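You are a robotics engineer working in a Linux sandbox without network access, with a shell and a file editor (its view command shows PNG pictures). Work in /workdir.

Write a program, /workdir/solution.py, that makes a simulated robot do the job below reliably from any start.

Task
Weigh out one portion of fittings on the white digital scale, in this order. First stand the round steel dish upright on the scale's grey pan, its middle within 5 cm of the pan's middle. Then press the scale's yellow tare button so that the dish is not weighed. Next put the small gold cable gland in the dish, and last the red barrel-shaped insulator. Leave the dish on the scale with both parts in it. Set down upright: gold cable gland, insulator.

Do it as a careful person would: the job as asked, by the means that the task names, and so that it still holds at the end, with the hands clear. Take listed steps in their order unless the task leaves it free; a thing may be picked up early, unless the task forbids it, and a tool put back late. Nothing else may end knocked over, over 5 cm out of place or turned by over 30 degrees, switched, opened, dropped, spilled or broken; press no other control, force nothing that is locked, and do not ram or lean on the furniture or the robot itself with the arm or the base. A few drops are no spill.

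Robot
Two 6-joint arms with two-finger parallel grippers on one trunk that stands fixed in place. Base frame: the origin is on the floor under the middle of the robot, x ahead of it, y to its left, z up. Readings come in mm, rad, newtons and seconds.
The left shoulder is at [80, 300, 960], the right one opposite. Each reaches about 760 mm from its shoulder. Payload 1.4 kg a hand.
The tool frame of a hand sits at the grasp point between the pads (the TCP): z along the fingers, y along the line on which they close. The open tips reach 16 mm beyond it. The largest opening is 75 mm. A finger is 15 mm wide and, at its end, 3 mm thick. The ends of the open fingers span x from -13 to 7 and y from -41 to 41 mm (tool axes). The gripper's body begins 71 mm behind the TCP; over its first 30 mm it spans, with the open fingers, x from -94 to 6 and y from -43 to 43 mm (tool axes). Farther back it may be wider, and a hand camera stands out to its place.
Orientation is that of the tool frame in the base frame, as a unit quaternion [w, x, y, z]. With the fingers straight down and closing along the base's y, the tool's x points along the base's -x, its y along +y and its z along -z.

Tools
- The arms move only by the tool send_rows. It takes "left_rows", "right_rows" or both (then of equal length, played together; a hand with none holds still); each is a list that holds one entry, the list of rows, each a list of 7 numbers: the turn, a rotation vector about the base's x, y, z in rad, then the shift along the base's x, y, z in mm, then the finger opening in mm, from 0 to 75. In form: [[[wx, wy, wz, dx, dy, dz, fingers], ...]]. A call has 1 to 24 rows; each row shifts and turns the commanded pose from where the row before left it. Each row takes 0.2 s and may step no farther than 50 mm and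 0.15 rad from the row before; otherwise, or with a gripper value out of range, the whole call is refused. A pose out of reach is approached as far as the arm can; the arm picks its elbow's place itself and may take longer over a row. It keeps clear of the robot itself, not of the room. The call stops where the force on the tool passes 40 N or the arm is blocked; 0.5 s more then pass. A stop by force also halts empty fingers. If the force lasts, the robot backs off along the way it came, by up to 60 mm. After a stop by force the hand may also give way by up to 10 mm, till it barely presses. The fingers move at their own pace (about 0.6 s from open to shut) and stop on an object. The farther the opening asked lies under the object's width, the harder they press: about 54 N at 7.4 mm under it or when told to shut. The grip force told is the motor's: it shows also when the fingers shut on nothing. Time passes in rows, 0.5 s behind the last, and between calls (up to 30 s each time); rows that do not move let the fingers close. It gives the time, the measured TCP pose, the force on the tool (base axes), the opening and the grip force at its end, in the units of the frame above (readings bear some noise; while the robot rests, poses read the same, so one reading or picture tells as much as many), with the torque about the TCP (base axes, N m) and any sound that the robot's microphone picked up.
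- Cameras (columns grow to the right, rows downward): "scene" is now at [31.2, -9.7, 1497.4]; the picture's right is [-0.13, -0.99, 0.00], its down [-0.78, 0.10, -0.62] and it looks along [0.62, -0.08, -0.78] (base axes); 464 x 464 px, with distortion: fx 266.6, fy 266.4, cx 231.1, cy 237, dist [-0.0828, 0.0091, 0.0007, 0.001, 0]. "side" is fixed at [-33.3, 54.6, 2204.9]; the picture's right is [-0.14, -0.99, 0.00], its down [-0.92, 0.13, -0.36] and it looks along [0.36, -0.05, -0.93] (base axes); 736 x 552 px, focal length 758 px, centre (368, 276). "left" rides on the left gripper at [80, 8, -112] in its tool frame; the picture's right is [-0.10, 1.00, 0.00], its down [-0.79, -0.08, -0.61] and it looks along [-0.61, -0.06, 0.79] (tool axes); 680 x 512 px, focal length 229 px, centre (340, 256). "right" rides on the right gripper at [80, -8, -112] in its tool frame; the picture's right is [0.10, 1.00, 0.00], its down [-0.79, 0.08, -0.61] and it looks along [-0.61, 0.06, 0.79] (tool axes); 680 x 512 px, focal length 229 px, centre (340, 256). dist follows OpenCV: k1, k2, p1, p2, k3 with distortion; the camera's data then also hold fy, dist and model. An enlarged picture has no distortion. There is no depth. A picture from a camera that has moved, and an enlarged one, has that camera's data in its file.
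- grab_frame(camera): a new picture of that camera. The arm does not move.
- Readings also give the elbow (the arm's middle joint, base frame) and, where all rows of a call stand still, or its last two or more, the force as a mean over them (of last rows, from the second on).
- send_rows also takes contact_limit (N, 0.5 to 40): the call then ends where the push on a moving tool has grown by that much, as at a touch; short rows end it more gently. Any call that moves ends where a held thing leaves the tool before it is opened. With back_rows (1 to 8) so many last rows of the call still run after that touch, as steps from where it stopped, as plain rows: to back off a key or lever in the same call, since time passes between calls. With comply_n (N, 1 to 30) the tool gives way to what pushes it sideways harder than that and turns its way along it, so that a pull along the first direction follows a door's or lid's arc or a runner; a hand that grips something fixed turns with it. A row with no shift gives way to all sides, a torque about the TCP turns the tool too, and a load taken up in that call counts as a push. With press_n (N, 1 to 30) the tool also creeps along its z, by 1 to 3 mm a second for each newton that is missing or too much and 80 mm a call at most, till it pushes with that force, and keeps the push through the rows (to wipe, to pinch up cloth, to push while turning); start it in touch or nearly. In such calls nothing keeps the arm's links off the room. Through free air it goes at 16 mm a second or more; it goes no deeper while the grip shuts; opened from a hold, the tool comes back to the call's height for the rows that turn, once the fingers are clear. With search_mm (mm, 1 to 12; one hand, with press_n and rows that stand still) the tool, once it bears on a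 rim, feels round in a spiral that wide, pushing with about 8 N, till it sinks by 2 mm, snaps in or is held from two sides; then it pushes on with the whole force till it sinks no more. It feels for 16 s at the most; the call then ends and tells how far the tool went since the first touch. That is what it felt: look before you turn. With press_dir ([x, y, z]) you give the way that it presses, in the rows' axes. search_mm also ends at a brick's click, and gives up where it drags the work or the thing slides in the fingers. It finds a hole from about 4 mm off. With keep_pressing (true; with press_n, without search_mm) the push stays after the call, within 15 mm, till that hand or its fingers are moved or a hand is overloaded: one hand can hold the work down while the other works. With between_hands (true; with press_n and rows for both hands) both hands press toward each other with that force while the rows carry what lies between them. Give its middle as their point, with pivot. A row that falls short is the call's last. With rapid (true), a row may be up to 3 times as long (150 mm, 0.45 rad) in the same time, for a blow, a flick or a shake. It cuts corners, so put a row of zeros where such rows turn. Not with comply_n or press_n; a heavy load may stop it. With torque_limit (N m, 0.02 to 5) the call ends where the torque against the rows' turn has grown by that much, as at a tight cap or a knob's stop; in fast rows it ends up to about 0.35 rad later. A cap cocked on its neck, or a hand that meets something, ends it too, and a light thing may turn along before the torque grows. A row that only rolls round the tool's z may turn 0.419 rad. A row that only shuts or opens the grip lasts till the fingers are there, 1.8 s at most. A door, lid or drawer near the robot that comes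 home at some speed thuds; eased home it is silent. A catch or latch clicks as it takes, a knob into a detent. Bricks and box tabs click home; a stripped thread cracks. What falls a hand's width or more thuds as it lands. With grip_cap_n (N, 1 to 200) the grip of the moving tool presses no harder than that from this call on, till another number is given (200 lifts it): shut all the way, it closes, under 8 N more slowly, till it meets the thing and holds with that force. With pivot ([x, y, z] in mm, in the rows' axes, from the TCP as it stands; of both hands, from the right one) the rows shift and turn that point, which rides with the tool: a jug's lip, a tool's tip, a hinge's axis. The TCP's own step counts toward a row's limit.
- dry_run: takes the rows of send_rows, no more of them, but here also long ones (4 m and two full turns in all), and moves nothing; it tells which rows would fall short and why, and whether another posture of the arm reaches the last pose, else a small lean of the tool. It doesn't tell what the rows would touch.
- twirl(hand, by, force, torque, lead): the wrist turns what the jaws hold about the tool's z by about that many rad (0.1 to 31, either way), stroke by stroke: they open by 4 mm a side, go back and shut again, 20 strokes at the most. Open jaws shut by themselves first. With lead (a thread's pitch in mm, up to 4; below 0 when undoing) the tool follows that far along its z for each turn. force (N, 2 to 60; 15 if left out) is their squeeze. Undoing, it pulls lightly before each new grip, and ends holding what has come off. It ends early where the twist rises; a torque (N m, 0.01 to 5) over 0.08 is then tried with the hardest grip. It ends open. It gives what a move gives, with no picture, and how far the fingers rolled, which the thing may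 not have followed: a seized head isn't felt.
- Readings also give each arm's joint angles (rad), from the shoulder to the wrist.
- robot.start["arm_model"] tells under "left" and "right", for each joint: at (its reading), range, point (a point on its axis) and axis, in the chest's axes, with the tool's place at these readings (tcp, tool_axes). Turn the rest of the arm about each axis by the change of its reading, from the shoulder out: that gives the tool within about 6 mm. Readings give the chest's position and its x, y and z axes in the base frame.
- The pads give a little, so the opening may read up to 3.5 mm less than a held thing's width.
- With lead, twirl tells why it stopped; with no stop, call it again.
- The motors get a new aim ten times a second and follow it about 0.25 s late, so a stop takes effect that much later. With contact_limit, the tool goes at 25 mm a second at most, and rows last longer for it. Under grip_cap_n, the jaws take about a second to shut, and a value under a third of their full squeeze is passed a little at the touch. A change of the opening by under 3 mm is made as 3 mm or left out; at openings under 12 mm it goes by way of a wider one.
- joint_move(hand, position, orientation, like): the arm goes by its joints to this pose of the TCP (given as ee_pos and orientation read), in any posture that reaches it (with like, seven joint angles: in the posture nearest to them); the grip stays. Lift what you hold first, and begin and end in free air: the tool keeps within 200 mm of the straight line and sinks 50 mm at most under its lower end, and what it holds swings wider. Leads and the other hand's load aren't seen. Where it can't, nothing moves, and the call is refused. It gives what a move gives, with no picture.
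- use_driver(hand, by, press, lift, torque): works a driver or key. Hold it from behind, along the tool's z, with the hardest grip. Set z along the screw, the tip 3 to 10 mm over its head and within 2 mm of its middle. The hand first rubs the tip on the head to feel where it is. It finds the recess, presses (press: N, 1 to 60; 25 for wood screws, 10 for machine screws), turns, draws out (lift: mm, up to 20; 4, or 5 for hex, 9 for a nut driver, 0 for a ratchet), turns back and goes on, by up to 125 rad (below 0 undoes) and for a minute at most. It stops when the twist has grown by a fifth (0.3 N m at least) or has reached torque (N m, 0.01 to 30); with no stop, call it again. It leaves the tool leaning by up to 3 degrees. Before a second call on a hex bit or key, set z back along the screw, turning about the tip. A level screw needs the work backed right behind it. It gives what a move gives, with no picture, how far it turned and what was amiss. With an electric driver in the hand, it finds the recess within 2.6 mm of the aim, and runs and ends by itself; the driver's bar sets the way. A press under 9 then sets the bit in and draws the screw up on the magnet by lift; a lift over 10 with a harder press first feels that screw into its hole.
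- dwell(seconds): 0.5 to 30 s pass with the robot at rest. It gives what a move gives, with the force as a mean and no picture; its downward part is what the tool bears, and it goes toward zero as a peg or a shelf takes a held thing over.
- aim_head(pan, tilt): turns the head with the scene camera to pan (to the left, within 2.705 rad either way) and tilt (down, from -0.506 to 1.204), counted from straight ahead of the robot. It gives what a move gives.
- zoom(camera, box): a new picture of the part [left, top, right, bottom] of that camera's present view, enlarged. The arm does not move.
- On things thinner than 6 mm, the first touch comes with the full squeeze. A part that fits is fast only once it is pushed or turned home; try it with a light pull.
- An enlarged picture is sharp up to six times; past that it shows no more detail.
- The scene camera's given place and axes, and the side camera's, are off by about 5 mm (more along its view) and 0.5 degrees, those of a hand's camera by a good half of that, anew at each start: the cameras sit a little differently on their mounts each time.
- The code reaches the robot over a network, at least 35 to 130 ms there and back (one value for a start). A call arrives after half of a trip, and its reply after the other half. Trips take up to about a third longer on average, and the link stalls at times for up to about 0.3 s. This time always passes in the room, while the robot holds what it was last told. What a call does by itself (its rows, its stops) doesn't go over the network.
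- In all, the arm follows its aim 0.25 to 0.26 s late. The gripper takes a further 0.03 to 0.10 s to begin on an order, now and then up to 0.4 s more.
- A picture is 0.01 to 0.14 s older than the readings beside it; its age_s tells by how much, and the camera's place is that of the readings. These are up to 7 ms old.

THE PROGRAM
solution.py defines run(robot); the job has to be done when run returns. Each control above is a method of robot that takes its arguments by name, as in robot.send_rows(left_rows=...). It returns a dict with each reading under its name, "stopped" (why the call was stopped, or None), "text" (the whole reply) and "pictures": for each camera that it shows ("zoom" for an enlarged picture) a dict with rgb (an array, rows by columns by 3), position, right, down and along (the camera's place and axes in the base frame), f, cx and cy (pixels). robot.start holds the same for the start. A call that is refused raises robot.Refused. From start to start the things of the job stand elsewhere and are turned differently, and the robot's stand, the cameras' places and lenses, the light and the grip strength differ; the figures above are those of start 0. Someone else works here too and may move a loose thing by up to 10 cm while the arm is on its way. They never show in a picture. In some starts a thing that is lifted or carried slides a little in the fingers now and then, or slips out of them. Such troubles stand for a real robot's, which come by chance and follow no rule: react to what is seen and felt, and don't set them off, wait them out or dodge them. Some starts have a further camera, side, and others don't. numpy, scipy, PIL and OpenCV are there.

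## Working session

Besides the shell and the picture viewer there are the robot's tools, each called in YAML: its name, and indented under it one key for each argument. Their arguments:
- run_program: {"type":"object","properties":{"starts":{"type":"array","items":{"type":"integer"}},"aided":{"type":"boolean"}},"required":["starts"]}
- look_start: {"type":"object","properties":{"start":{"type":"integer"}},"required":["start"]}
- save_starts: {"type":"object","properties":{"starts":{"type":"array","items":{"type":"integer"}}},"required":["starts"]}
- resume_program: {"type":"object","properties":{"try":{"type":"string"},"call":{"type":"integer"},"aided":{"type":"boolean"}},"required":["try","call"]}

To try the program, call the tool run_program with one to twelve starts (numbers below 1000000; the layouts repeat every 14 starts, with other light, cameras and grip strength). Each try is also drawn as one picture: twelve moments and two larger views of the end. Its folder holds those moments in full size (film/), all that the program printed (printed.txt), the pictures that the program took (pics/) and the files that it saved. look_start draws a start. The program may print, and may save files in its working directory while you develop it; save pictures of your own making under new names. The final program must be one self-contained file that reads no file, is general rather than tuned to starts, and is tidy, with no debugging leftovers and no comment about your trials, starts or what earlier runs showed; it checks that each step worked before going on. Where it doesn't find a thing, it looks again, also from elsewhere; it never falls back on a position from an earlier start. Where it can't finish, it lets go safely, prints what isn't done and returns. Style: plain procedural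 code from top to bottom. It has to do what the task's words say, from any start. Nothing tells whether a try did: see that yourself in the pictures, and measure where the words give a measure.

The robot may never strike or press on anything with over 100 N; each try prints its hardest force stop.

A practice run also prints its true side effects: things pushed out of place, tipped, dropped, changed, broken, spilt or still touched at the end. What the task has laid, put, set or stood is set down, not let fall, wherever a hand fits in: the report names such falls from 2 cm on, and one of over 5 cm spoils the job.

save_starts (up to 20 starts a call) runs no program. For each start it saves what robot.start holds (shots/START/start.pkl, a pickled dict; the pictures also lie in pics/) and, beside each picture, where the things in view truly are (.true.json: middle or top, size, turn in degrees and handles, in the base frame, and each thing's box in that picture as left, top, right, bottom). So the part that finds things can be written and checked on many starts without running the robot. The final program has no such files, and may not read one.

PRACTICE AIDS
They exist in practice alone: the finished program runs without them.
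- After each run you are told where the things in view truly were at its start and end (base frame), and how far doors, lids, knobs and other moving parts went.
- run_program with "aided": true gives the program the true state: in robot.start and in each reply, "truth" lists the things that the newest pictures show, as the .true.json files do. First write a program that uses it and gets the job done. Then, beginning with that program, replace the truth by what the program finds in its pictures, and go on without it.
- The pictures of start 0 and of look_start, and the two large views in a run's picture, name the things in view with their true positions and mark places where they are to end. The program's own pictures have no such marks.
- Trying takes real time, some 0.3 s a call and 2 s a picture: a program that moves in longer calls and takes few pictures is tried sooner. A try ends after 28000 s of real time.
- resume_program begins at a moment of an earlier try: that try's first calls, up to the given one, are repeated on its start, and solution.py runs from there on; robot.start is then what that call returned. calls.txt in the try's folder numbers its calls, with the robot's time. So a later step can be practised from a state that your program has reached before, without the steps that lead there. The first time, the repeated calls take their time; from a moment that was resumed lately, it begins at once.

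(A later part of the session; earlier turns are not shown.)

```bash
cd /workdir; cat src/30_plan.py src/40_camera.py
```

```text
# ---------------------------------------------------------------- planning

def finger_balls(opening):
    """Balls (x, y, z, radius) in tool axes that outline both fingers."""
    corners = np.array([[5, 1.5, 14.5, 1.5], [-4, 1.5, 14.5, 1.5], [-20, 3, -5, 3], [-52, 5, -35, 5],
                        [-92, 7, -56, 7], [0, 24, -56, 7], [3, 3.5, -10, 3.5], [5, 1.5, 14.5, 1.5],
                        [4, 3, -10, 3], [2, 5, -56, 5]])
    balls = np.concatenate([np.linspace(a, b, 2 + int(np.linalg.norm(a - b) / 9))[1:]
                            for a, b in zip(corners, corners[1:])])
    balls[:, 1] += opening / 2
    return np.concatenate([balls, balls * [1, -1, 1, 1]])


def body_balls(hand):
    """Balls in tool axes that outline the gripper's body, its camera and the wrist."""
    balls = [[x, y, -82, 14] for x in (-80, -44, -8) for y in (-34, 0, 34)]
    balls += [[-44, 0, z, 36] for z in (-115, -150, -190, -230)]
    balls += [[x, SIDE[hand] * 8, -122, 7] for x in (10, 25, 40, 55, 70)]
    return np.array(balls + [[86, SIDE[hand] * 8, -119, 17]], float)


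def box_distance(points, low, high):
    beyond = np.maximum(np.subtract(low, points), np.subtract(points, high))
    return np.linalg.norm(np.maximum(beyond, 0), axis=-1) + np.minimum(beyond.max(-1), 0)


def post_distance(aside, above):
    return np.hypot(np.maximum(aside, 0), np.maximum(above, 0)) + np.minimum(np.maximum(aside, above), 0)


def free_space(job, points, things):
    """Distance from points to the counter, the scale, other clutter and the given things."""
    local = (points - job["scale"][0]) @ job["scale"][1]
    distances = [local[..., 2], post_distance(points[..., 0] - 170, points[..., 2] - 900)]
    distances += [box_distance(local, *box) for box in SCALE_BOXES]
    if job["clutter"] is not None:
        distances.append(post_distance(job["clutter"].query(points[..., :2])[0] - 3, local[..., 2] - 55))
    for name, (foot, axis) in things.items():
        high = (points - foot) @ axis
        out = np.linalg.norm(points - foot - high[..., None] * axis, axis=-1)
        if name == "dish":
            wall = np.array([np.sin(WALL_FLARE), np.cos(WALL_FLARE)])
            from_rim = np.stack([out - RIM_RADIUS + 3, high - RIM_Z + 2], -1)
            distances.append(np.linalg.norm(from_rim - np.minimum(from_rim @ wall, 0)[..., None] * wall, axis=-1) - 2)
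            distances.append(post_distance(out - FLOOR_RADIUS, high - FLOOR_Z))
        else:
            half = PARTS[name]["height"] / 2
            distances.append(post_distance(out - PARTS[name]["radius"], abs(high - half) - half))
    return np.min(distances, 0)


def clearance(job, positions, rotations, balls, things):
    points = positions[:, None] + np.einsum("nij,kj->nki", rotations, balls[:, :3])
    return (free_space(job, points, things) - balls[:, 3]).min(1)


def pose_cost(job, hand, positions, rotations, opening, things, taken=None, lift=15.0):
    """How awkward each pose is: near a joint's end or near something. Infinite where it will not do.

    The fingers may touch the thing named by taken."""
    angles, room = posture(hand, positions, rotations)
    room = np.minimum(room, posture(hand, positions + lift * UP, rotations)[1] + 0.02)
    cost = np.full(len(room), np.inf)
    fine = room > 0.05
    if fine.any():
        fingers = clearance(job, positions[fine], rotations[fine], finger_balls(opening), without(things, taken))
        body = clearance(job, positions[fine], rotations[fine], body_balls(hand), things)
        cost[fine] = np.where((fingers > 3) & (body > 4),
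                              6 * np.exp(-room[fine] / 0.15) + 12 * np.exp(-fingers / 4) + 10 * np.exp(-body / 7)
                              + 0.5 * angles[fine, 4] ** 2 + 0.1 * angles[fine, 5] ** 2, np.inf)
    return cost


def without(things, name):
    return {other: place for other, place in things.items() if other != name}


def rim_grasp(bearing, slant, flip):
    """Tool pose(s) from the dish's foot for a pinch on its wall, with the fingers slanting along the rim."""
    outward = level(bearing)
    up_wall = np.sin(WALL_FLARE) * outward + np.cos(WALL_FLARE) * UP
    closing = flip * (np.cos(WALL_FLARE) * outward - np.sin(WALL_FLARE) * UP)
    rotation = np.stack([np.cross(closing, -up_wall), closing, -up_wall], -1) @ turn([0.0, -slant, 0.0])
    return (RIM_RADIUS - 4) * outward + RIM_Z * UP - 5 * up_wall, rotation, up_wall


def pan_spots(job):
    """Spots for the dish on the pan, with their costs. The middle is best, but the parts have to get there too."""
    centre = on_scale(job["scale"], PAN)
    angle, distance = grid(np.radians(np.arange(0, 360, 20.0)), [12.0, 22.0, 29.0, 35.0])
    feet = np.r_[[centre], centre + distance[:, None] * level(angle)]
    reach = np.min([apart(feet, arm_base(hand)) for hand in SIDE], 0)
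    return feet, (apart(feet, centre) / 25) ** 2 + 0.15 * np.maximum(reach - 610, 0)


def plan_dish(job, feet, penalties):
    """The best way to take the dish and stand it at one of these feet, or None."""
    things = job["things"]
    bearings = np.radians(np.arange(0, 360, 7.5))
    which, bearing = grid(np.arange(len(feet)), bearings)
    best = None
    for hand in SIDE:
        for slant, flip in zip(*grid(np.radians(np.r_[0:45:9, 45:61:3]), [1, -1])):
            offset, rotation, up_wall = rim_grasp(bearings, slant, flip)
            take = pose_cost(job, hand, things["dish"][0] + offset, rotation, 30, things, "dish", 45)
            if not np.isfinite(take.min()):
                continue
            put_offset, put_rotation, _ = rim_grasp(bearing, slant, flip)
            put = penalties[which] + pose_cost(job, hand, feet[which] + put_offset, put_rotation, 20,
                                               without(things, "dish"))
            i, k = take.argmin(), put.argmin()
            cost = take[i] + put[k]
            if np.isfinite(cost) and (best is None or cost < best["cost"]):
                best = {"cost": cost, "name": "dish", "hand": hand, "opening": 30.0, "offset": offset[i],
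                        "rotation": rotation[i], "way": up_wall[i], "foot": feet[which[k]],
                        "put_rotation": put_rotation[k], "into_dish": False}
    return best


def in_dish(job, name):
    things = job["things"]
    return name in things and apart(middle(name, things[name]), things["dish"][0]) < FLOOR_RADIUS


def dish_spots(job, name):
    """Spots for a part in the dish, with their costs: apart from the other part or from where that will go."""
    part = PARTS[name]
    floor = job["things"]["dish"][0] + FLOOR_Z * UP
    angle, share = grid(np.radians(np.arange(0, 360, 20.0)), [0.4, 0.75, 1.0])
    feet = np.r_[[floor], floor + part["spread"] * share[:, None] * level(angle)]
    other, = set(PARTS) - {name}
    if in_dish(job, other):
        rival = middle(other, job["things"][other])
    else:
        hand = min(SIDE, key=lambda h: apart(floor, arm_base(h)))
        rival = floor - PARTS[other]["spread"] * level(azimuth(hand, floor))
    gap = apart(feet, rival) - part["radius"] - PARTS[other]["radius"]
    return feet, 12 * np.exp(-gap / 6) + apart(feet, floor) / 50


def part_grips(name, depth):
    """The ways to hold a part, as tool poses from its foot: across it at every slant, and by its ends."""
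    part = PARTS[name]
    tilts = np.radians(np.arange(-180, 180, 3.0))
    rotations = np.r_[leaning(0 * tilts, tilts), turn([[np.pi / 2, 0, 0], [-np.pi / 2, 0, 0]])]
    heights = np.r_[0 * tilts + part["hold"], [part["height"] / 2] * 2]
    return heights[:, None] * UP - depth * rotations[:, :, 2], rotations


def grip_costs(job, hand, name, place, grips, spare, lift):
    """For each grip on a part at this place: the cost of the best tool pose, and that pose's turn of the part."""
    frames = tipped_to(place[1]) @ yaw(np.radians(np.arange(0, 360, 6.0)))
    positions, rotations = place[0] + np.einsum("sij,gj->gsi", frames, grips[0]), frames @ grips[1][:, None]
    usable = (rotations[..., 2, 2] < -0.3) & (abs(rotations[..., 2, 1]) < 0.25)
    cost = np.full(usable.shape, np.inf)
    cost[usable] = 60 * rotations[usable][:, 2, 1] ** 2 + pose_cost(
        job, hand, positions[usable], rotations[usable], 2 * PARTS[name]["radius"] + spare,
        dict(job["things"], **{name: place}), name, lift)
    return cost.min(1), frames[cost.argmin(1)]


def plan_part(job, name, stops, spare):
    """The first move of the best way to stand a part in the dish, or None.

    On the way it may be put down at some of the stops, to be taken anew with another grip or hand."""
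    start = job["things"][name]
    grips = part_grips(name, 0.0 if start[1][2] > 0.9 else PARTS[name]["shallow"])
    feet, penalties = dish_spots(job, name)
    places = [start] + stops + [(foot, UP) for foot in feet]
    count = 1 + len(stops)
    tables = [[grip_costs(job, hand, name, place, grips, *((spare, 25) if k < count else (8, 10))) for hand in SIDE]
              for k, place in enumerate(places)]
    costs = np.array([[cost for cost, _ in row] for row in tables])
    axes = grips[1][:, 2]
    askew = np.degrees(np.arccos(np.clip(axes @ axes.T, -1, 1)))
    askew = np.where(askew < 16, askew + (askew / 5) ** 2, np.inf)
    to_go = np.r_[np.full(count, np.inf), penalties]
    for _ in range(3):
        arrive = costs[1:] + to_go[1:, None, None]
        carry = arrive.min(0)[:, None] + askew
        total = costs[:count] + carry.min(2) + 30
        to_go[:count] = total.min((1, 2))
    if not np.isfinite(to_go[0]):
        return None
    h, grip = np.unravel_index(total[0].argmin(), total[0].shape)
    put_grip = carry[h, grip].argmin()
    k = 1 + arrive[:, h, put_grip].argmin()
    frame = tables[0][h][1][grip]
    put_rotation = tables[k][h][1][put_grip] @ grips[1][put_grip]
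    spot = middle(name, places[k]) - middle(name, resting(name, np.zeros(3), places[k][1]))
    return {"cost": to_go[0] + 24 - spare, "name": name, "hand": list(SIDE)[h],
            "opening": 2 * PARTS[name]["radius"] + spare, "offset": frame @ grips[0][grip],
            "rotation": frame @ grips[1][grip], "way": UP, "foot": resting(name, spot, put_rotation @ axes[grip])[0],
            "put_rotation": put_rotation, "into_dish": k >= count}


def plan_press(job):
    """The best hand and rotation for pushing the button in with the shut fingertips, or None."""
    inward = job["scale"][1][:, 0]
    aside, tilt = grid(np.radians(np.arange(-20, 21, 5.0)), np.radians(np.arange(48, 69, 2.0)))
    rotations = leaning(np.arctan2(inward[1], inward[0]) + aside, tilt)
    touch = on_scale(job["scale"], BUTTON) - rotations @ PRESS_POINT
    best = None
    for hand in SIDE:
        cost = np.max([pose_cost(job, hand, touch - back * inward, rotations, 0, job["things"], lift=60)
                       for back in (12, 22)], 0) + (aside / 0.3) ** 2 + ((tilt - np.radians(62)) / 0.25) ** 2
        if np.isfinite(cost.min()) and (best is None or cost.min() < best["cost"]):
            best = {"cost": cost.min(), "hand": hand, "rotation": rotations[cost.argmin()],
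                    "position": touch[cost.argmin()]}
    return best


# ---------------------------------------------------------------- cameras

def camera_of(reply):
    picture, = reply["pictures"].values()
    u, _, v = np.linalg.svd(np.array([picture["right"], picture["down"], picture["along"]], float))
    return {"rgb": np.ascontiguousarray(picture["rgb"]), "position": np.array(picture["position"], float),
            "axes": u @ v, "f": np.array([picture["f"], picture.get("fy", picture["f"])]),
            "centre": np.array([picture["cx"], picture["cy"]]), "dist": picture.get("dist", np.zeros(5))}


def displaced(camera, error, about):
    rotation = turn(error[:3])
    return dict(camera, axes=camera["axes"] @ rotation.T,
                position=about + rotation @ (camera["position"] - about) + error[3:6])


def project(camera, points):
    seen = (np.asarray(points, float) - camera["position"]) @ camera["axes"].T
    depth = np.maximum(seen[..., 2], 1.0)
    x, y = seen[..., 0] / depth, seen[..., 1] / depth
    if np.any(camera["dist"]):
        k1, k2, p1, p2, k3 = camera["dist"]
        r2 = x * x + y * y
        gain = 1 + r2 * (k1 + r2 * (k2 + r2 * k3))
        x, y = (x * gain + 2 * p1 * x * y + p2 * (r2 + 2 * x * x),
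                y * gain + 2 * p2 * x * y + p1 * (r2 + 2 * y * y))
    return np.stack([x, y], -1) * camera["f"] + camera["centre"]


def at_height(camera, pixels, z):
    """Where the rays through pixels of an undistorted picture reach this height."""
    flat = (np.asarray(pixels, float) - camera["centre"]) / camera["f"]
    rays = np.concatenate([flat, np.ones_like(flat[..., :1])], -1) @ camera["axes"]
    return camera["position"] + rays * ((z - camera["position"][2]) / rays[..., 2])[..., None]


def in_view(camera, points):
    pixels = project(camera, points)
    return np.all((pixels > 1) & (pixels < np.array(camera["rgb"].shape[1::-1]) - 1), -1)


def sample(camera, points, image=None):
    """The picture (or a map made from it) at the places where these points are seen."""
    image = camera["rgb"].astype(np.float32) if image is None else image
    pixels = project(camera, points) - 0.5
    where = [pixels[..., 1], pixels[..., 0]]
    if image.ndim == 2:
        return ndimage.map_coordinates(image, where, order=1, mode="nearest")
    return np.stack([ndimage.map_coordinates(image[..., k], where, order=1, mode="nearest")
                     for k in range(image.shape[2])], -1)


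def pixel_size(camera, point):
    return (point - camera["position"]) @ camera["axes"][2] / camera["f"][0]


def blobs(mask, least):
    """Masks of the connected patches of at least so many pixels, largest first."""
    labels, _ = ndimage.label(mask)
    sizes = np.bincount(labels.ravel())[1:]
    return [labels == k + 1 for k in np.argsort(-sizes)[:8] if sizes[k] >= least]


def centroid(mask):
    return np.array(ndimage.center_of_mass(mask))[::-1] + 0.5


def aim_head(job, point):
    eye = job["robot"].start["pictures"]["scene"]["position"]
    pan = np.arctan2(point[1], point[0])
    tilt = np.arctan2(eye[2] - point[2], np.hypot(point[0], point[1]))
    job["now"] = job["robot"].aim_head(pan=float(pan), tilt=float(np.clip(tilt, 0.6, 1.1)))
    job["head"] = camera_of(job["robot"].grab_frame(camera="scene"))
    job["head_error"] = np.zeros(6)


def head_view(job, point, radius):
    """An enlarged picture from the head of what lies within radius of the point."""
    head = job["head"]
    size = np.array(head["rgb"].shape[1::-1])
    half = np.clip(radius / pixel_size(head, point), size.min() / 12, size.min() / 2)
    pixel = np.clip(project(head, point), half, size - half)
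    box = [int(round(v)) for v in np.r_[pixel - half, pixel + half]]
    camera = camera_of(job["robot"].zoom(camera="scene", box=box))
    return displaced(camera, job["head_error"], camera["position"])


# ---------------------------------------------------------------- the scale's panel

def yellowness(rgb):
    red, green, blue = np.moveaxis(rgb.astype(np.float32), -1, 0)
    return ramp((green - blue) / (red + 10), 0.495, 0.15) * (green > 0.62 * red)


def frame_points(across, upright):
    """Points on the display's black frame, each with the direction along it and across it."""
    marks = [((FRAME_X, y, z), (0, 1, 0), (0, 0, 1)) for z in FRAME_Z for y in np.linspace(10, 131, across)]
    marks += [((FRAME_X, y, z), (0, 0, 1), (0, 1, 0)) for y in FRAME_Y for z in np.linspace(36, 55, upright)]
    return np.array(marks, float)


def match_panel(camera, button, rotations, distances):
    """Try scales turned thus, with the button at these shares of its distance. Returns the best score and scale."""
    size = pixel_size(camera, button)
    grey = camera["rgb"].astype(np.float32).mean(2)
    closed = cv2.morphologyEx(grey, cv2.MORPH_CLOSE, np.ones((int(5 / size) * 2 + 3,) * 2, np.uint8))
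    lines = cv2.GaussianBlur(np.clip((closed - grey) / (closed + 20) / 0.35, 0, 1), (0, 0), 1.0 / size)
    marks = frame_points(16, 6)[:, 0] - BUTTON_BLOB
    buttons = camera["position"] + distances[:, None] * (button - camera["position"])
    scores = sample(camera, buttons[:, None, None] + np.einsum("nij,kj->nki", rotations, marks), lines).mean(-1)
    i, k = np.unravel_index(scores.argmax(), scores.shape)
    return scores[i, k], (buttons[i] - rotations[k] @ BUTTON_BLOB, rotations[k])


def measure_panel(camera, scale, reach):
    """Find the frame, the screws and the button near where they should be.

    Returns rows of (point on the scale, pixel, weighted direction in which the pixel counts)."""
    rows = []
    steps = np.arange(-reach - 4, reach + 4.01, 0.25)
    for point, along, across in frame_points(9, 3):
        strip = point + np.arange(-4, 5)[:, None, None] * along + steps[:, None] * across
        shade = ndimage.gaussian_filter1d(sample(camera, on_scale(scale, strip)).mean((0, 2)), 3)
        beside = np.minimum(shade[:-32], shade[32:])
        depth = (beside - shade[16:-16]) / (beside + 20)
        k = depth.argmax()
        if depth[k] > 0.15 and 0 < k < len(depth) - 1:
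            weights = np.maximum(0.6 * beside[k] + 0.4 * shade[k + 16] - shade[k:k + 33], 0)
            found = point + np.average(steps[k:k + 33], weights=weights) * across
            pixel, further = project(camera, on_scale(scale, [found, found + along]))
            line = (further - pixel) / np.linalg.norm(further - pixel)
            rows.append(np.r_[point, pixel, -line[1], line[0]])
    y, z = np.meshgrid(*[np.arange(-2 * reach - 8, 2 * reach + 8.01, 0.5)] * 2)
    patch = np.stack([0 * y, y, z], -1)
    spots = []
    for screw in SCREWS:
        shade = sample(camera, on_scale(scale, screw + patch))[..., 2]
        inner = cv2.GaussianBlur(shade, (0, 0), 2.5)
        ring = np.sort([np.roll(inner, (round(11 * np.sin(a)), round(11 * np.cos(a))), (0, 1))
                        for a in np.arange(12) * np.pi / 6], 0)[1]
        depth = np.pad(((ring - inner) / (ring + 20))[16:-16, 16:-16], 16)
        k = np.unravel_index(depth.argmax(), depth.shape)
        if depth[k] > 0.12:
            weights = np.clip((ring[k] - shade) / (ring[k] - inner[k]) - 0.35, 0, 0.35)
            spots.append((screw, weights * (np.hypot(y - y[k], z - z[k]) < 4.6), 1.0, 1.5))
    weights = yellowness(sample(camera, on_scale(scale, BUTTON_BLOB + 1.6 * patch)))
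    if 200 < weights.sum() * 0.64 < 650:
        spots.append((BUTTON_BLOB, weights, 1.6, 0.5))
    for point, weights, stretch, trust in spots:
        found = point + stretch * np.tensordot(weights, patch, 2) / weights.sum()
        pixel = project(camera, on_scale(scale, found))
        rows += [np.r_[point, pixel, trust, 0], np.r_[point, pixel, 0, trust]]
    return np.array(rows).reshape(-1, 7)


def fit_panel(view, start, spread, matched=None):
    """Adjust the numbers from which view makes (camera, scale) until the panel fits the picture.

    Returns the numbers and their information matrix, or None if the panel is not clearly seen."""
    camera, scale = view(start)
    size = pixel_size(camera, on_scale(scale, BUTTON))
    numbers = start
    if matched is not None:
        marks = np.r_[frame_points(2, 2)[:, 0], [BUTTON_BLOB]]
        pixels = project(camera, on_scale(matched, marks))

        def rough(x):
            camera, scale = view(x)
            return np.r_[(project(camera, on_scale(scale, marks)) - pixels).ravel() * size, (x - start) / spread]
        numbers = least_squares(rough, start, x_scale=spread).x
    for reach, loss in ((4, "soft_l1"), (3, "cauchy"), (2, "cauchy")):
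        rows = measure_panel(*view(numbers), reach)
        if len(rows) < 20:
            return None

        def fine(x):
            camera, scale = view(x)
            off = ((project(camera, on_scale(scale, rows[:, :3])) - rows[:, 3:5]) * rows[:, 5:]).sum(1)
            return np.r_[off * size / 0.3, (x - start) / spread]
        fit = least_squares(fine, numbers, x_scale=spread, loss=loss, f_scale=2.0)
        numbers = fit.x
    agree = abs(fit.fun[:len(rows)]) < 2.5
    if agree.sum() < max(20, 0.75 * len(rows)):
        return None
    slopes = fit.jac[:len(rows)][agree]
    return numbers, slopes.T @ slopes


def counter_tiles():
    return [np.array([490.0, y, COUNTER_Z]) for y in (0.0, -420.0, 420.0)]


def find_scale(job):
    """Find the scale from the head, and with it the error of the head camera's place."""
    rotations = yaw(np.radians(np.arange(-50, 51, 1.0)))
    for tile in counter_tiles():
        camera = head_view(job, tile, 260)
        for patch in blobs(yellowness(camera["rgb"]) > 0.5, 25):
            button = at_height(camera, centroid(patch), COUNTER_Z + BUTTON[2])
            score, scale = match_panel(camera, button, rotations, np.array([0.98, 1.0, 1.02]))
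            if score < 0.4:
                continue
            close = head_view(job, on_scale(scale, [0, 0, 45]), 175)
            heading = np.arctan2(scale[1][1, 0], scale[1][0, 0])
            foot = button - scale[1] @ BUTTON_BLOB

            def view(x):
                return displaced(close, x[:6], close["position"]), (foot + [x[6], x[7], 0], yaw(heading + x[8]))
            fit = fit_panel(view, np.zeros(9), np.array([0.006] * 3 + [5.0] * 3 + [50.0, 50.0, 0.2]), scale)
            if fit is not None:
                job["head_error"] = fit[0][:6]
                camera, job["scale"] = view(fit[0])
                return camera
    return None


def display_ink(camera, scale):
    """The lettering on the display, as a picture of ink."""
    y, z = np.meshgrid(np.arange(133, 7, -1.0), np.arange(57, 33, -1.0))
    shade = sample(camera, on_scale(scale, np.stack([0 * y + FRAME_X, y, z], -1))).mean(-1)
    paper = cv2.morphologyEx(shade, cv2.MORPH_CLOSE, np.ones((9, 9), np.uint8))
    return cv2.GaussianBlur((paper - shade) / (paper + 20), (0, 0), 1.0)


def shows_zero(job):
    """Whether the display reads as it did with the pan empty."""
    ink = display_ink(head_view(job, on_scale(job["scale"], [0, 0, 45]), 175), job["scale"])
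    return cv2.matchTemplate(ink, job["zero"][1:-1, 2:-2], cv2.TM_CCOEFF_NORMED).max() > 0.85


# ---------------------------------------------------------------- where the hands truly are

def mount_error(shots):
    """How far a hand camera sits from its stated place, in tool axes, going by the open fingertips."""
    camera, (position, rotation) = shots[0]
    grey = np.max([shot["rgb"].mean(2) for shot, _ in shots], 0).astype(np.float32)
    tips = position + FINGERTIPS @ rotation.T
    pixels = []
    for u, v in project(camera, tips).round().astype(int):
        patch = cv2.resize(grey[v - 20:v + 26, u - 22:u + 22], None, fx=5, fy=5, interpolation=cv2.INTER_CUBIC)
        labels, _ = ndimage.label(patch < np.mean(np.percentile(patch, [4, 60])))
        rows, columns = np.nonzero(labels == np.bincount(labels[-1][labels[-1] > 0], minlength=1).argmax())
        pixels.append([u - 22 + (columns[rows < rows.min() + 10].mean() + 0.5) / 5, v - 20 + rows.min() / 5])

    def misfit(shift):
        moved = dict(camera, position=camera["position"] + rotation @ shift)
        return np.r_[(project(moved, tips) - pixels).ravel() / 0.5, shift / 6]
    fit = least_squares(misfit, np.zeros(3))
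    return fit.x if abs(fit.fun).max() < 3.5 else None


def learn_from_panel(job, hand, camera, pose):
    """Add what the panel in this picture tells of the hand's error. Returns the camera at its true place."""
    camera = dict(camera, position=camera["position"] + pose[1] @ job["mount"][hand])
    expected = hand_error(job, hand, *pose)
    guess = displaced(camera, expected, pose[0])
    button = on_scale(job["scale"], BUTTON_BLOB)
    known = len(job["views"][hand]) >= 2
    matched, best = None, 0.45
    if not known:
        aside, roll = grid(np.radians(np.arange(-9, 10, 3.0)), np.radians(np.arange(-10, 10.1, 0.5)))
        rotations = yaw(aside) @ turn(roll[:, None] * job["scale"][1][:, 0]) @ job["scale"][1]
        size = pixel_size(guess, button)
        for patch in blobs(yellowness(camera["rgb"]) > 0.5, 120 / size ** 2):
            off = (centroid(patch) - project(guess, button)) * size
            if np.linalg.norm(off) < 50:
                score, scale = match_panel(guess, button + off @ guess["axes"][:2], rotations,
                                           np.arange(0.88, 1.13, 0.015))
                if score > best:
                    matched, best = scale, score
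    if matched is not None or known and in_view(guess, button):
        spread = np.array([0.02] * 3 + [4.0] * 3) if known else np.array([0.07] * 3 + [10.0] * 3)
        fit = fit_panel(lambda x: (displaced(camera, x, pose[0]), job["scale"]), expected, spread, matched)
        if fit is not None and abs((fit[0] - expected) / spread).max() < 2.5:
            doubt = np.linalg.inv(fit[1] + np.diag(1e-3 / spread ** 2)) + np.diag(PLAY ** 2)
            job["views"][hand].append((error_basis(hand, *pose), fit[0], np.linalg.inv(doubt)))
    return displaced(camera, hand_error(job, hand, *pose), pose[0])


def hand_shot(job, hand):
    job["now"] = job["robot"].dwell(seconds=0.5)
    return camera_of(job["robot"].grab_frame(camera=hand)), read_pose(job, hand)


def hand_view(job, hand):
    return learn_from_panel(job, hand, *hand_shot(job, hand))


def calibrate(job, hand):
    """Look at the panel from several poses until the hand's error and its camera's place are known."""
    if len(job["views"][hand]) >= 3:
        return
    panel = on_scale(job["scale"], [0, 0, 0])
    facing = np.arctan2(job["scale"][1][1, 0], job["scale"][1][0, 0])
    job["grip"][hand] = OPEN
    shots = []
    for back, aside, height, swing, tilt, roll in ((125, 0, 165, 0, 42, 0), (95, 45, 150, -12, 52, 22),
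                                                   (85, -45, 135, 10, 50, -18), (75, 0, 125, 0, 52, 0),
                                                   (110, 30, 145, 15, 46, 10), (110, -30, 155, -15, 46, -10)):
        heading = facing + np.clip(azimuth(hand, panel) - facing, -0.45, 0.45) + np.radians(swing)
        position = panel - back * level(heading) + aside * level(heading + np.pi / 2) + height * UP
        travel(job, hand, (position, leaning(heading, np.radians(tilt)) @ yaw(np.radians(roll))))
        shots.append(hand_shot(job, hand))
        mount = mount_error(shots) if len(shots) >= 3 else None
        if mount is not None:
            job["mount"][hand], job["views"][hand] = mount, []
            for shot in shots:
                learn_from_panel(job, hand, *shot)
            if len(job["views"][hand]) >= 3:
                return
    raise Trouble(f"the {hand} hand's camera does not make out the scale")
```

```bash
cd /workdir; cat src/45_dish.py src/47_parts.py
```

```text
# ---------------------------------------------------------------- seeing the dish

def edge_field(camera, blur):
    """How clearly an edge runs through each pixel, and which way (cosine and sine of twice its angle)."""
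    shade = cv2.GaussianBlur(np.log(camera["rgb"].astype(np.float32) + 20), (0, 0), 0.8)
    dy, dx = np.gradient(shade, axis=(0, 1))
    field = np.dstack([(dy * dy - dx * dx).sum(2), (-2 * dx * dy).sum(2), (dx * dx + dy * dy).sum(2)])
    field = cv2.GaussianBlur(field, (0, 0), blur)
    return field[..., :2] / (field[..., 2:] + 0.003)


def rim_scores(camera, field, feet, count):
    """How well the edges follow the rim and the floor of a dish standing at each of these feet."""
    ring = level(np.arange(count) * 2 * np.pi / count)
    total, seen = 0.0, 0.0
    for radius, height in ((RIM_RADIUS, RIM_Z - 1), (FLOOR_RADIUS, FLOOR_Z)):
        points = feet[:, None] + radius * ring + height * UP
        pixels = project(camera, points)
        run = np.roll(pixels, 1, 1) - np.roll(pixels, -1, 1)
        angle = 2 * np.arctan2(run[..., 1], run[..., 0])
        sight = camera["position"] - points
        at_rim = radius * ring + sight * (RIM_Z - height) / np.maximum(sight[..., 2:], 1)
        visible = in_view(camera, points) & (apart(at_rim, 0) < RIM_RADIUS + 1)
        edges = sample(camera, points, field)
        total += (visible * (edges[..., 0] * np.cos(angle) + edges[..., 1] * np.sin(angle))).sum(1)
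        seen += visible.sum(1)
    return total / np.maximum(seen, 0.5 * count)


def fit_rim(camera, foot, reach, rise=0.0):
    """Search so far around a foot, and so far above and below it. Returns the best score and foot."""
    size = pixel_size(camera, foot + RIM_Z * UP)
    for step, count in ((3.0, 36), (1.0, 72), (0.4, 120)):
        across, upright = [np.arange(-round(span / step), round(span / step) + 1) * step for span in (reach, rise)]
        feet = foot + np.stack(grid(across, across, upright), -1)
        scores = rim_scores(camera, edge_field(camera, max(0.6 * step, 0.8) / size), feet, count)
        foot, reach, rise = feet[scores.argmax()], 1.6 * step, min(rise, 1.6 * step)
    return scores.max(), foot


# ---------------------------------------------------------------- seeing the parts

def colour_maps(camera):
    """How much each pixel looks like each part, like an orange terminal block, and like the wooden counter."""
    red, green, blue = np.moveaxis(cv2.GaussianBlur(camera["rgb"].astype(np.float32), (0, 0), 0.8), -1, 0)
    strength, hue = 1 - blue / (red + 5), green / (red + 5)
    redness = 2 * (1 - hue) - strength
    wood = (strength > 0.25) & (strength < 0.62) & (hue > 0.66) & (hue < 0.9) & (red > 50)
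    usual = max(np.percentile(np.r_[strength[wood], 0], 75), 0.46)
    strong = ramp(strength, usual + 0.11, 0.06)
    size = max(1.3 * (camera["position"][2] - COUNTER_Z), 130) / camera["f"][0]
    around = cv2.morphologyEx(red, cv2.MORPH_CLOSE, np.ones((int(5 / size) * 2 + 1,) * 2, np.uint8))
    lit = ramp(red, 20, 10)
    return {"gland": lit * strong * ramp(hue, 0.54, 0.08) * ramp(red / (around + 1), 0.47, 0.12),
            "insulator": lit * ramp(redness, 0.32, 0.12),
            "wood": wood * (1 - strong) * (strength > usual - 0.16),
            "orange": lit * strong * ramp(-hue, -0.6, 0.06)}


def outline(camera, name, place):
    """A small picture of the part, positive on its body and negative around it and on its mark, and its corner."""
    (foot, axis), part = place, PARTS[name]
    ring = level(np.arange(16) * np.pi / 8) @ tipped_to(axis).T
    shapes = [(np.r_[(radius + grow) * ring + (low - grow) * axis, (radius + grow) * ring + (high + grow) * axis], value)
              for grow, value in ((3, -1.0), (0, 1.0)) for radius, low, high in part["stack"]]
    top = part["height"] * axis
    if (camera["position"] - foot - top) @ axis > 0:
        shapes += [(top + part["mark"][1] * ring, -4.0), (top + part["mark"][0] * ring, 1.0)]
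    pixels = [project(camera, foot + points) for points, _ in shapes]
    corner = np.floor(np.concatenate(pixels).min(0)).astype(int)
    size = np.ceil(np.concatenate(pixels).max(0)).astype(int) - corner
    picture = np.zeros(2 * np.minimum(size[::-1], 400), np.float32)
    for points, (_, value) in zip(pixels, shapes):
        cv2.fillConvexPoly(picture, cv2.convexHull((2 * (points - corner)).astype(np.int32)), value)
    return cv2.resize(picture, None, fx=0.5, fy=0.5, interpolation=cv2.INTER_AREA), corner


def match_part(camera, evidence, name, place, reach):
    """Slide the part's outline over the evidence (-1 to 1 for each pixel), by up to reach.

    Returns the area that it explains, how well it fits, and the pixel at which its middle then lies."""
    picture, corner = outline(camera, name, place)
    size = pixel_size(camera, middle(name, place))
    margin = int(min(reach / size, 150)) + 1
    window = cv2.warpAffine(evidence, np.c_[np.eye(2), margin - corner],
                            (picture.shape[1] + 2 * margin, picture.shape[0] + 2 * margin), borderValue=0.0)
    _, best, _, where = cv2.minMaxLoc(cv2.matchTemplate(window, picture, cv2.TM_CCORR))
    return best * size ** 2, best / abs(picture).sum(), project(camera, middle(name, place)) + where - margin


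def part_evidence(job, camera, name):
    """For and against the part in each pixel. The other part and the button may hide it or pass for it."""
    maps = colour_maps(camera)
    other, = set(PARTS) - {name}
    evidence = (2 * maps[name] - 1) * (1 - (maps[other] if name == "gland" else 0))
    button = on_scale(job["scale"], BUTTON_BLOB)
    if name == "gland" and in_view(camera, button):
        cv2.circle(evidence, [int(v) for v in project(camera, button)], int(15 / pixel_size(camera, button)), 0, -1)
    return evidence.astype(np.float32)


def support(job, camera, pixel, above):
    """The spot on the dish's floor, the pan or the counter under what is seen at this pixel, so far above it."""
    if "dish" in job["things"]:
        floor = job["things"]["dish"][0] + FLOOR_Z * UP
        spot = at_height(camera, pixel, floor[2] + above) - above * UP
        if apart(spot, floor) < FLOOR_RADIUS:
            return spot
    spot = at_height(camera, pixel, COUNTER_Z + PAN[2] + above) - above * UP
    if box_distance((spot - job["scale"][0]) @ job["scale"][1], *SCALE_BOXES[1]) < 1:
        return spot
    return at_height(camera, pixel, COUNTER_Z + above) - above * UP


def find_part(job, camera, name):
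    """The best fit of the part in this picture, upright, lying or upside down, and its place."""
    evidence = part_evidence(job, camera, name)
    best = 0.0, 0.0, None
    for patch in blobs(evidence > 0.3, 60):
        spot = support(job, camera, centroid(patch), 20)
        area = patch.sum() * pixel_size(camera, spot) ** 2
        if not (job["front"] < spot[0] < 900 and 200 < area < 3500):
            continue
        for axis in np.r_[[UP, -UP], level(np.radians(np.arange(0, 360, 7.5)))]:
            above, pixel = middle(name, resting(name, np.zeros(3), axis))[2], centroid(patch)
            for reach in (15, 2):
                place = resting(name, support(job, camera, pixel, above), axis)
                explained, fit, pixel = match_part(camera, evidence, name, place, reach)
            if explained > best[0]:
                best = explained, fit, resting(name, support(job, camera, pixel, above), axis)
    return best[1:]


def follow_part(job, camera, name, place):
    """How well the part fits near this place, and the least shift of its foot that agrees with the picture."""
    evidence = part_evidence(job, camera, name)
    foot, axis = place
    for reach in (25, 5):
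        centre = middle(name, (foot, axis))
        _, fit, pixel = match_part(camera, evidence, name, (foot, axis), reach)
        ray = at_height(camera, pixel, centre[2]) - camera["position"]
        foot = foot + camera["position"] + ray * np.linalg.norm(centre - camera["position"]) / np.linalg.norm(ray) - centre
    return fit, foot
```

```bash
cd /workdir; cat src/50_survey.py
```

```text
# ---------------------------------------------------------------- finding the things

def find(job, camera, name, near, reach):
    """The best fit of a thing in this picture, and its place. The dish is sought within reach of a point."""
    if name in PARTS:
        return find_part(job, camera, name)
    pan = on_scale(job["scale"], PAN)
    fits = [fit_rim(camera, np.r_[near[:2], COUNTER_Z], reach)]
    if apart(pan, near) < reach + 150:
        fits.append(fit_rim(camera, pan, 120))
    fit, foot = max(fits, key=lambda found: found[0] * in_view(camera, found[1] + RIM_Z * UP))
    return fit, (foot, UP)


def look_for(job, name, near):
    """The thing's place if a close view from the head shows it about there, else None."""
    for _ in range(2):
        fit, place = find(job, head_view(job, near, 110), name, near, 75)
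        if fit < (0.45 if name == "dish" else 0.55):
            return None
        before, near = near, middle(name, place)
        if apart(near, before) < 30:
            break
    return place


def survey(job):
    """Find the things from the head: first where they are expected, then all over the counter."""
    expected, things, tiles = job["things"], {}, []
    job["things"] = things
    for name in ("dish", *PARTS):
        place = look_for(job, name, middle(name, expected[name])) if name in expected else None
        if place is None:
            tiles = tiles or [(head_view(job, tile, 260), tile) for tile in counter_tiles()]
            finds = [find(job, camera, name, tile, 270) for camera, tile in tiles]
            for fit, rough in sorted(finds, key=lambda found: -found[0]):
                if place is None and fit > 0.35:
                    place = look_for(job, name, middle(name, rough))
        if place is not None:
            things[name] = place


def search(job, name):
    """Make sure that a thing's place is known: if need be look with the arms aside, then from the hands."""
    if name not in job["things"]:
        for hand in SIDE:
            park(job, hand, outward=1.1)
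        survey(job)
    for hand in SIDE:
        for heading in SIDE[hand] * np.radians([-50, -15, 25]):
            if name in job["things"]:
                break
            calibrate(job, hand)
            job["grip"][hand] = OPEN
            above = arm_base(hand) + 370 * level(heading) + 130 * UP
            hover(job, hand, within_reach(hand, above, leaning(heading, np.radians(25))))
            fit, place = find(job, hand_view(job, hand), name, above + 130 * level(heading), 200)
            if fit > 0.6:
                job["things"][name] = place
        park(job, hand)
    if name not in job["things"]:
        raise Stuck(f"the {name} is nowhere to be seen")


def counter_map(job, kind, heights):
    """A grid of spots on the counter, and how much the head sees this kind of colour at these heights above each."""
    x, y = np.meshgrid(np.arange(220, 651, 5.0), np.arange(-600, 601, 5.0), indexing="ij")
    spots = np.stack([x, y, 0 * x + COUNTER_Z], -1)
    points = spots + np.multiply.outer(heights, UP)[:, None, None]
    cameras = [head_view(job, tile, 260) for tile in counter_tiles()]
    seen = [in_view(camera, points) * sample(camera, points, colour_maps(camera)[kind]) for camera in cameras]
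    return spots, np.max(seen, 0).min(0)


def counter_front(job):
    """The x at which the counter's wood ends on the robot's side."""
    spots, wood = counter_map(job, "wood", [0.0])
    gaps = (wood[:, 60:-60].mean(1) < 0.3) & (spots[:, 0, 0] < job["scale"][0][0] - 60)
    return np.r_[220.0, spots[gaps, 0, 0]].max()


def find_clutter(job):
    """The spots that the terminal blocks stand on, or None."""
    spots, orange = counter_map(job, "orange", [8.0, 25.0, 42.0])
    taken = (orange > 0.5) & (spots[..., 0] > job["front"])
    for name, place in job["things"].items():
        taken &= apart(spots, middle(name, place)) > (RIM_RADIUS + 10 if name == "dish" else 30)
    return cKDTree(spots[taken][:, :2]) if taken.any() else None


def counter_stops(job, name):
    """Places on bare counter, spread along it, where a part can be put down between two grips."""
    spots, wood = counter_map(job, "wood", [0.0])
    bare = ndimage.median_filter(wood > 0.5, 3) & (spots[..., 0] > job["front"])
    room = 5 * ndimage.distance_transform_edt(np.pad(bare, 1))[1:-1, 1:-1]
    reach = np.min([apart(spots, arm_base(hand)) for hand in SIDE], 0)
    merit = np.where(room > 50, np.minimum(room, 110) - np.maximum(reach - 420, 0), -np.inf)
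    chosen = []
    for y in np.arange(-360, 361, 120):
        near = np.where(abs(spots[..., 1] - y) < 50, merit, -np.inf)
        if np.isfinite(near.max()):
            chosen.append(spots[np.unravel_index(near.argmax(), near.shape)])
    own = middle(name, job["things"][name])
    if own[2] < COUNTER_Z + 25 and own[0] > job["front"] + 50:
        chosen.append(np.r_[own[:2], COUNTER_Z])
    axes = [UP] if job["things"][name][1][2] > 0.9 else [UP, *level(np.radians(np.arange(0, 360, 30.0)))]
    return [resting(name, spot, axis) for spot in chosen for axis in axes]


def sighted(job, hand, name, foot, least=0.52):
    """Where the hand's own camera sees the thing that should be at this foot."""
    camera = hand_view(job, hand)
    if name in PARTS:
        fit, seen = follow_part(job, camera, name, (foot, job["things"][name][1]))
    elif camera["position"][2] > foot[2] + RIM_Z + 25:
        fit, seen = fit_rim(camera, foot, 24, 12)
    else:
        return foot
    if fit < least or np.linalg.norm(seen - foot) > (12 if name in PARTS else 24):
        raise Trouble(f"the {name} is not where it was seen")
    return seen
```

```bash
cd /workdir; cat src/60_steps.py
```

```text
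# ---------------------------------------------------------------- taking and setting down

def holds(job, plan):
    least, most = WIDTHS[plan["name"]]
    return least < job["now"][plan["hand"] + "_finger_gap"] < most


def check_hold(job, plan):
    if not holds(job, plan):
        raise Trouble(f"the {plan['name']} is not in the {plan['hand']} hand")


def take(job, plan):
    """Approach a thing under the hand camera's guidance, grip it and lift it."""
    name, hand, rotation, offset = plan["name"], plan["hand"], plan["rotation"], plan["offset"]
    surveyed, axis = job["things"][name]
    least = 0.45 if name in PARTS else 0.52
    calibrate(job, hand)
    job["grip"][hand] = plan["opening"]
    hover(job, hand, (surveyed + offset + 60 * UP, rotation))
    foot = sighted(job, hand, name, surveyed, least)
    travel(job, hand, (foot + offset + 30 * plan["way"], rotation), step=12)
    settle(job, hand, foot + offset + 30 * plan["way"], rotation, 3.5)
    foot = (foot + sighted(job, hand, name, foot, least)) / 2 if name == "dish" else sighted(job, hand, name, foot, least)
    settle(job, hand, foot + offset, rotation)
    set_grip(job, hand, 0)
    job["held"] = dict(plan, foot=foot, put_rotation=rotation, into_dish=False)
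    check_hold(job, plan)
    if apart(plan["foot"], surveyed) < 80:
        plan["foot"] = plan["foot"] + foot - surveyed
    job["load"][hand] = WEIGHTS[name] * UP, rotation.T @ (middle(name, (-offset, axis)))
    travel(job, hand, (foot + offset + 45 * UP, rotation), step=12)
    check_hold(job, plan)


def set_down(job, plan):
    """Carry the held thing to its place, lower it until it bears there, let go and draw back."""
    name, hand, rotation = plan["name"], plan["hand"], plan["put_rotation"]
    carried = rotation @ plan["rotation"].T
    position = plan["foot"] + carried @ plan["offset"]
    height = TRANSIT_Z
    if plan["into_dish"]:
        height = max(height, job["things"]["dish"][0][2] + RIM_Z + 55 - (rotation @ HAND_CAMERA)[2])
    hover(job, hand, raised(hand, (position, rotation), height), step=22)
    check_hold(job, plan)
    if plan["into_dish"]:
        dish = job["things"]["dish"][0]
        position = position + 0.7 * (sighted(job, hand, "dish", dish, 0.42) - dish)
    travel(job, hand, (position + 22 * UP, rotation), step=12)
    settle(job, hand, position + 10 * UP, rotation, 3)
    check_hold(job, plan)
    settle(job, hand, position + 4 * UP, rotation, 2)
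    weight, centre = job["load"][hand]
    low = within_reach(hand, *as_read(job, hand, position - UP, rotation))
    play(job, hand, [braced(hand, low, force * UP, centre) for force in np.linspace(weight[2], -2.0, 10)])
    relax(job, hand)
    set_grip(job, hand, job["now"][hand + "_finger_gap"] + 14)
    job["held"], job["load"][hand] = None, NO_LOAD
    job["things"][name] = plan["foot"], carried @ job["things"][name][1]
    travel(job, hand, (position + 35 * (carried @ plan["way"] if name == "dish" else UP), rotation), step=10)


def clear_hands(job):
    """Put back whatever is still held, and take both hands out of the way."""
    plan = job["held"]
    if plan is not None and holds(job, plan):
        set_down(job, plan)
    job["held"] = None
    for hand in SIDE:
        job["load"][hand] = NO_LOAD
        park(job, hand)


def let_go(job):
    """Last resort: lower whatever is still held until it touches, open the hand and lift it."""
    plan = job["held"]
    if plan is not None and holds(job, plan):
        hand = plan["hand"]
        nudge(job, hand, (COUNTER_Z - job["aim"][hand][0][2]) * UP, contact_limit=6)
        set_grip(job, hand, plan["opening"])
        nudge(job, hand, 70 * UP)


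# ---------------------------------------------------------------- the steps of the job

def stand_dish(job):
    plan = plan_dish(job, *pan_spots(job))
    if plan is None:
        raise Stuck("no hand can bring the dish to the pan")
    if not any(in_dish(job, name) for name in PARTS):
        job["tared"] = False
    take(job, plan)
    set_down(job, plan)


def tare(job):
    """Push the button with the shut fingertips, harder and harder until it clicks, and read the display."""
    plan = plan_press(job)
    if plan is None:
        raise Stuck("no hand can get at the tare button")
    hand, position, rotation = plan["hand"], plan["position"], plan["rotation"]
    inward = job["scale"][1][:, 0]
    calibrate(job, hand)
    job["grip"][hand] = 0
    hover(job, hand, (position - 18 * inward + 45 * UP, rotation))
    hand_view(job, hand)
    settle(job, hand, position - 18 * inward, rotation, 3)
    hand_view(job, hand)
    settle(job, hand, position - 7 * inward, rotation)
    pose = as_read(job, hand, position + 2 * inward, rotation)
    for force in (3, 6, 9, 12, 16, 20, 25):
        if play(job, hand, [braced(hand, pose, force * inward, PRESS_POINT)]) or "click" in str(job["now"].get("heard")):
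            break
    play(job, hand, [braced(hand, pose, rest * inward, PRESS_POINT) for rest in np.linspace(force, 0, 4)])
    nudge(job, hand, -20 * inward)
    park(job, hand)
    job["tared"] = shows_zero(job)
    if not job["tared"]:
        raise Trouble("the display does not read zero")


def move_part(job, name):
    """Stand the part in the dish or, if one grip cannot do that, bring it one grip nearer to it."""
    plans = [plan_part(job, name, [], spare) for spare in (24.0, 12.0)]
    if not any(plan and plan["cost"] < 85 for plan in plans):
        stops = counter_stops(job, name)
        plans.append(plan_part(job, name, stops, 24.0) or plan_part(job, name, stops, 12.0))
    if not any(plans):
        raise Stuck(f"no hand can stand the {name} in the dish")
    plan = min(filter(None, plans), key=lambda found: found["cost"])
    take(job, plan)
    set_down(job, plan)


def steps_left(job):
    """What remains to be done, in order, going by the last survey."""
    things, pan = job["things"], on_scale(job["scale"], PAN)
    placed = "dish" in things and np.linalg.norm(things["dish"][0] - pan) < 45
    done = {"dish": placed, "tare": job["tared"]}
    done.update({name: "dish" in things and in_dish(job, name) and things[name][1][2] > 0.9 for name in PARTS})
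    return [step for step in done if not done[step]]


def get_bearings(job):
    """Find the scale and the counter's edge, note the empty scale's display, and see what stands where."""
    for outward, y in ((0.45, 0.0), (1.1, -150.0), (1.1, 150.0)):
        for hand in SIDE:
            park(job, hand, outward)
        aim_head(job, np.array([520.0, y, COUNTER_Z]))
        camera = find_scale(job)
        if camera is not None:
            break
    else:
        raise Stuck("the scale is nowhere to be seen")
    job["zero"] = display_ink(camera, job["scale"])
    job["front"] = counter_front(job)
    survey(job)
    job["clutter"] = find_clutter(job)


def run(robot):
    job = {"robot": robot, "now": robot.start, "views": {hand: [] for hand in SIDE}, "mount": {},
           "grip": {hand: OPEN for hand in SIDE}, "load": {hand: NO_LOAD for hand in SIDE},
           "things": {}, "held": None, "tared": False}
    job["aim"] = {hand: read_pose(job, hand) for hand in SIDE}
    left = list(STEPS)
    try:
        get_bearings(job)
        for rounds_left in range(16, -1, -1):
            try:
                clear_hands(job)
                survey(job)
                search(job, "dish")
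                left = steps_left(job)
                if left and left[0] in PARTS:
                    search(job, left[0])
                    left = steps_left(job)
                if not left or not rounds_left:
                    break
                if left[0] == "dish":
                    stand_dish(job)
                elif left[0] == "tare":
                    tare(job)
                else:
                    move_part(job, left[0])
            except Trouble as trouble:
                print(f"Trying again: {trouble}.")
    except (Stuck, Trouble, robot.Refused) as reason:
        print(f"Giving up: {reason}.")
    let_go(job)
    print("Not done: " + "; ".join(STEPS[step] for step in left) + "." if left else "The job is done.")
```

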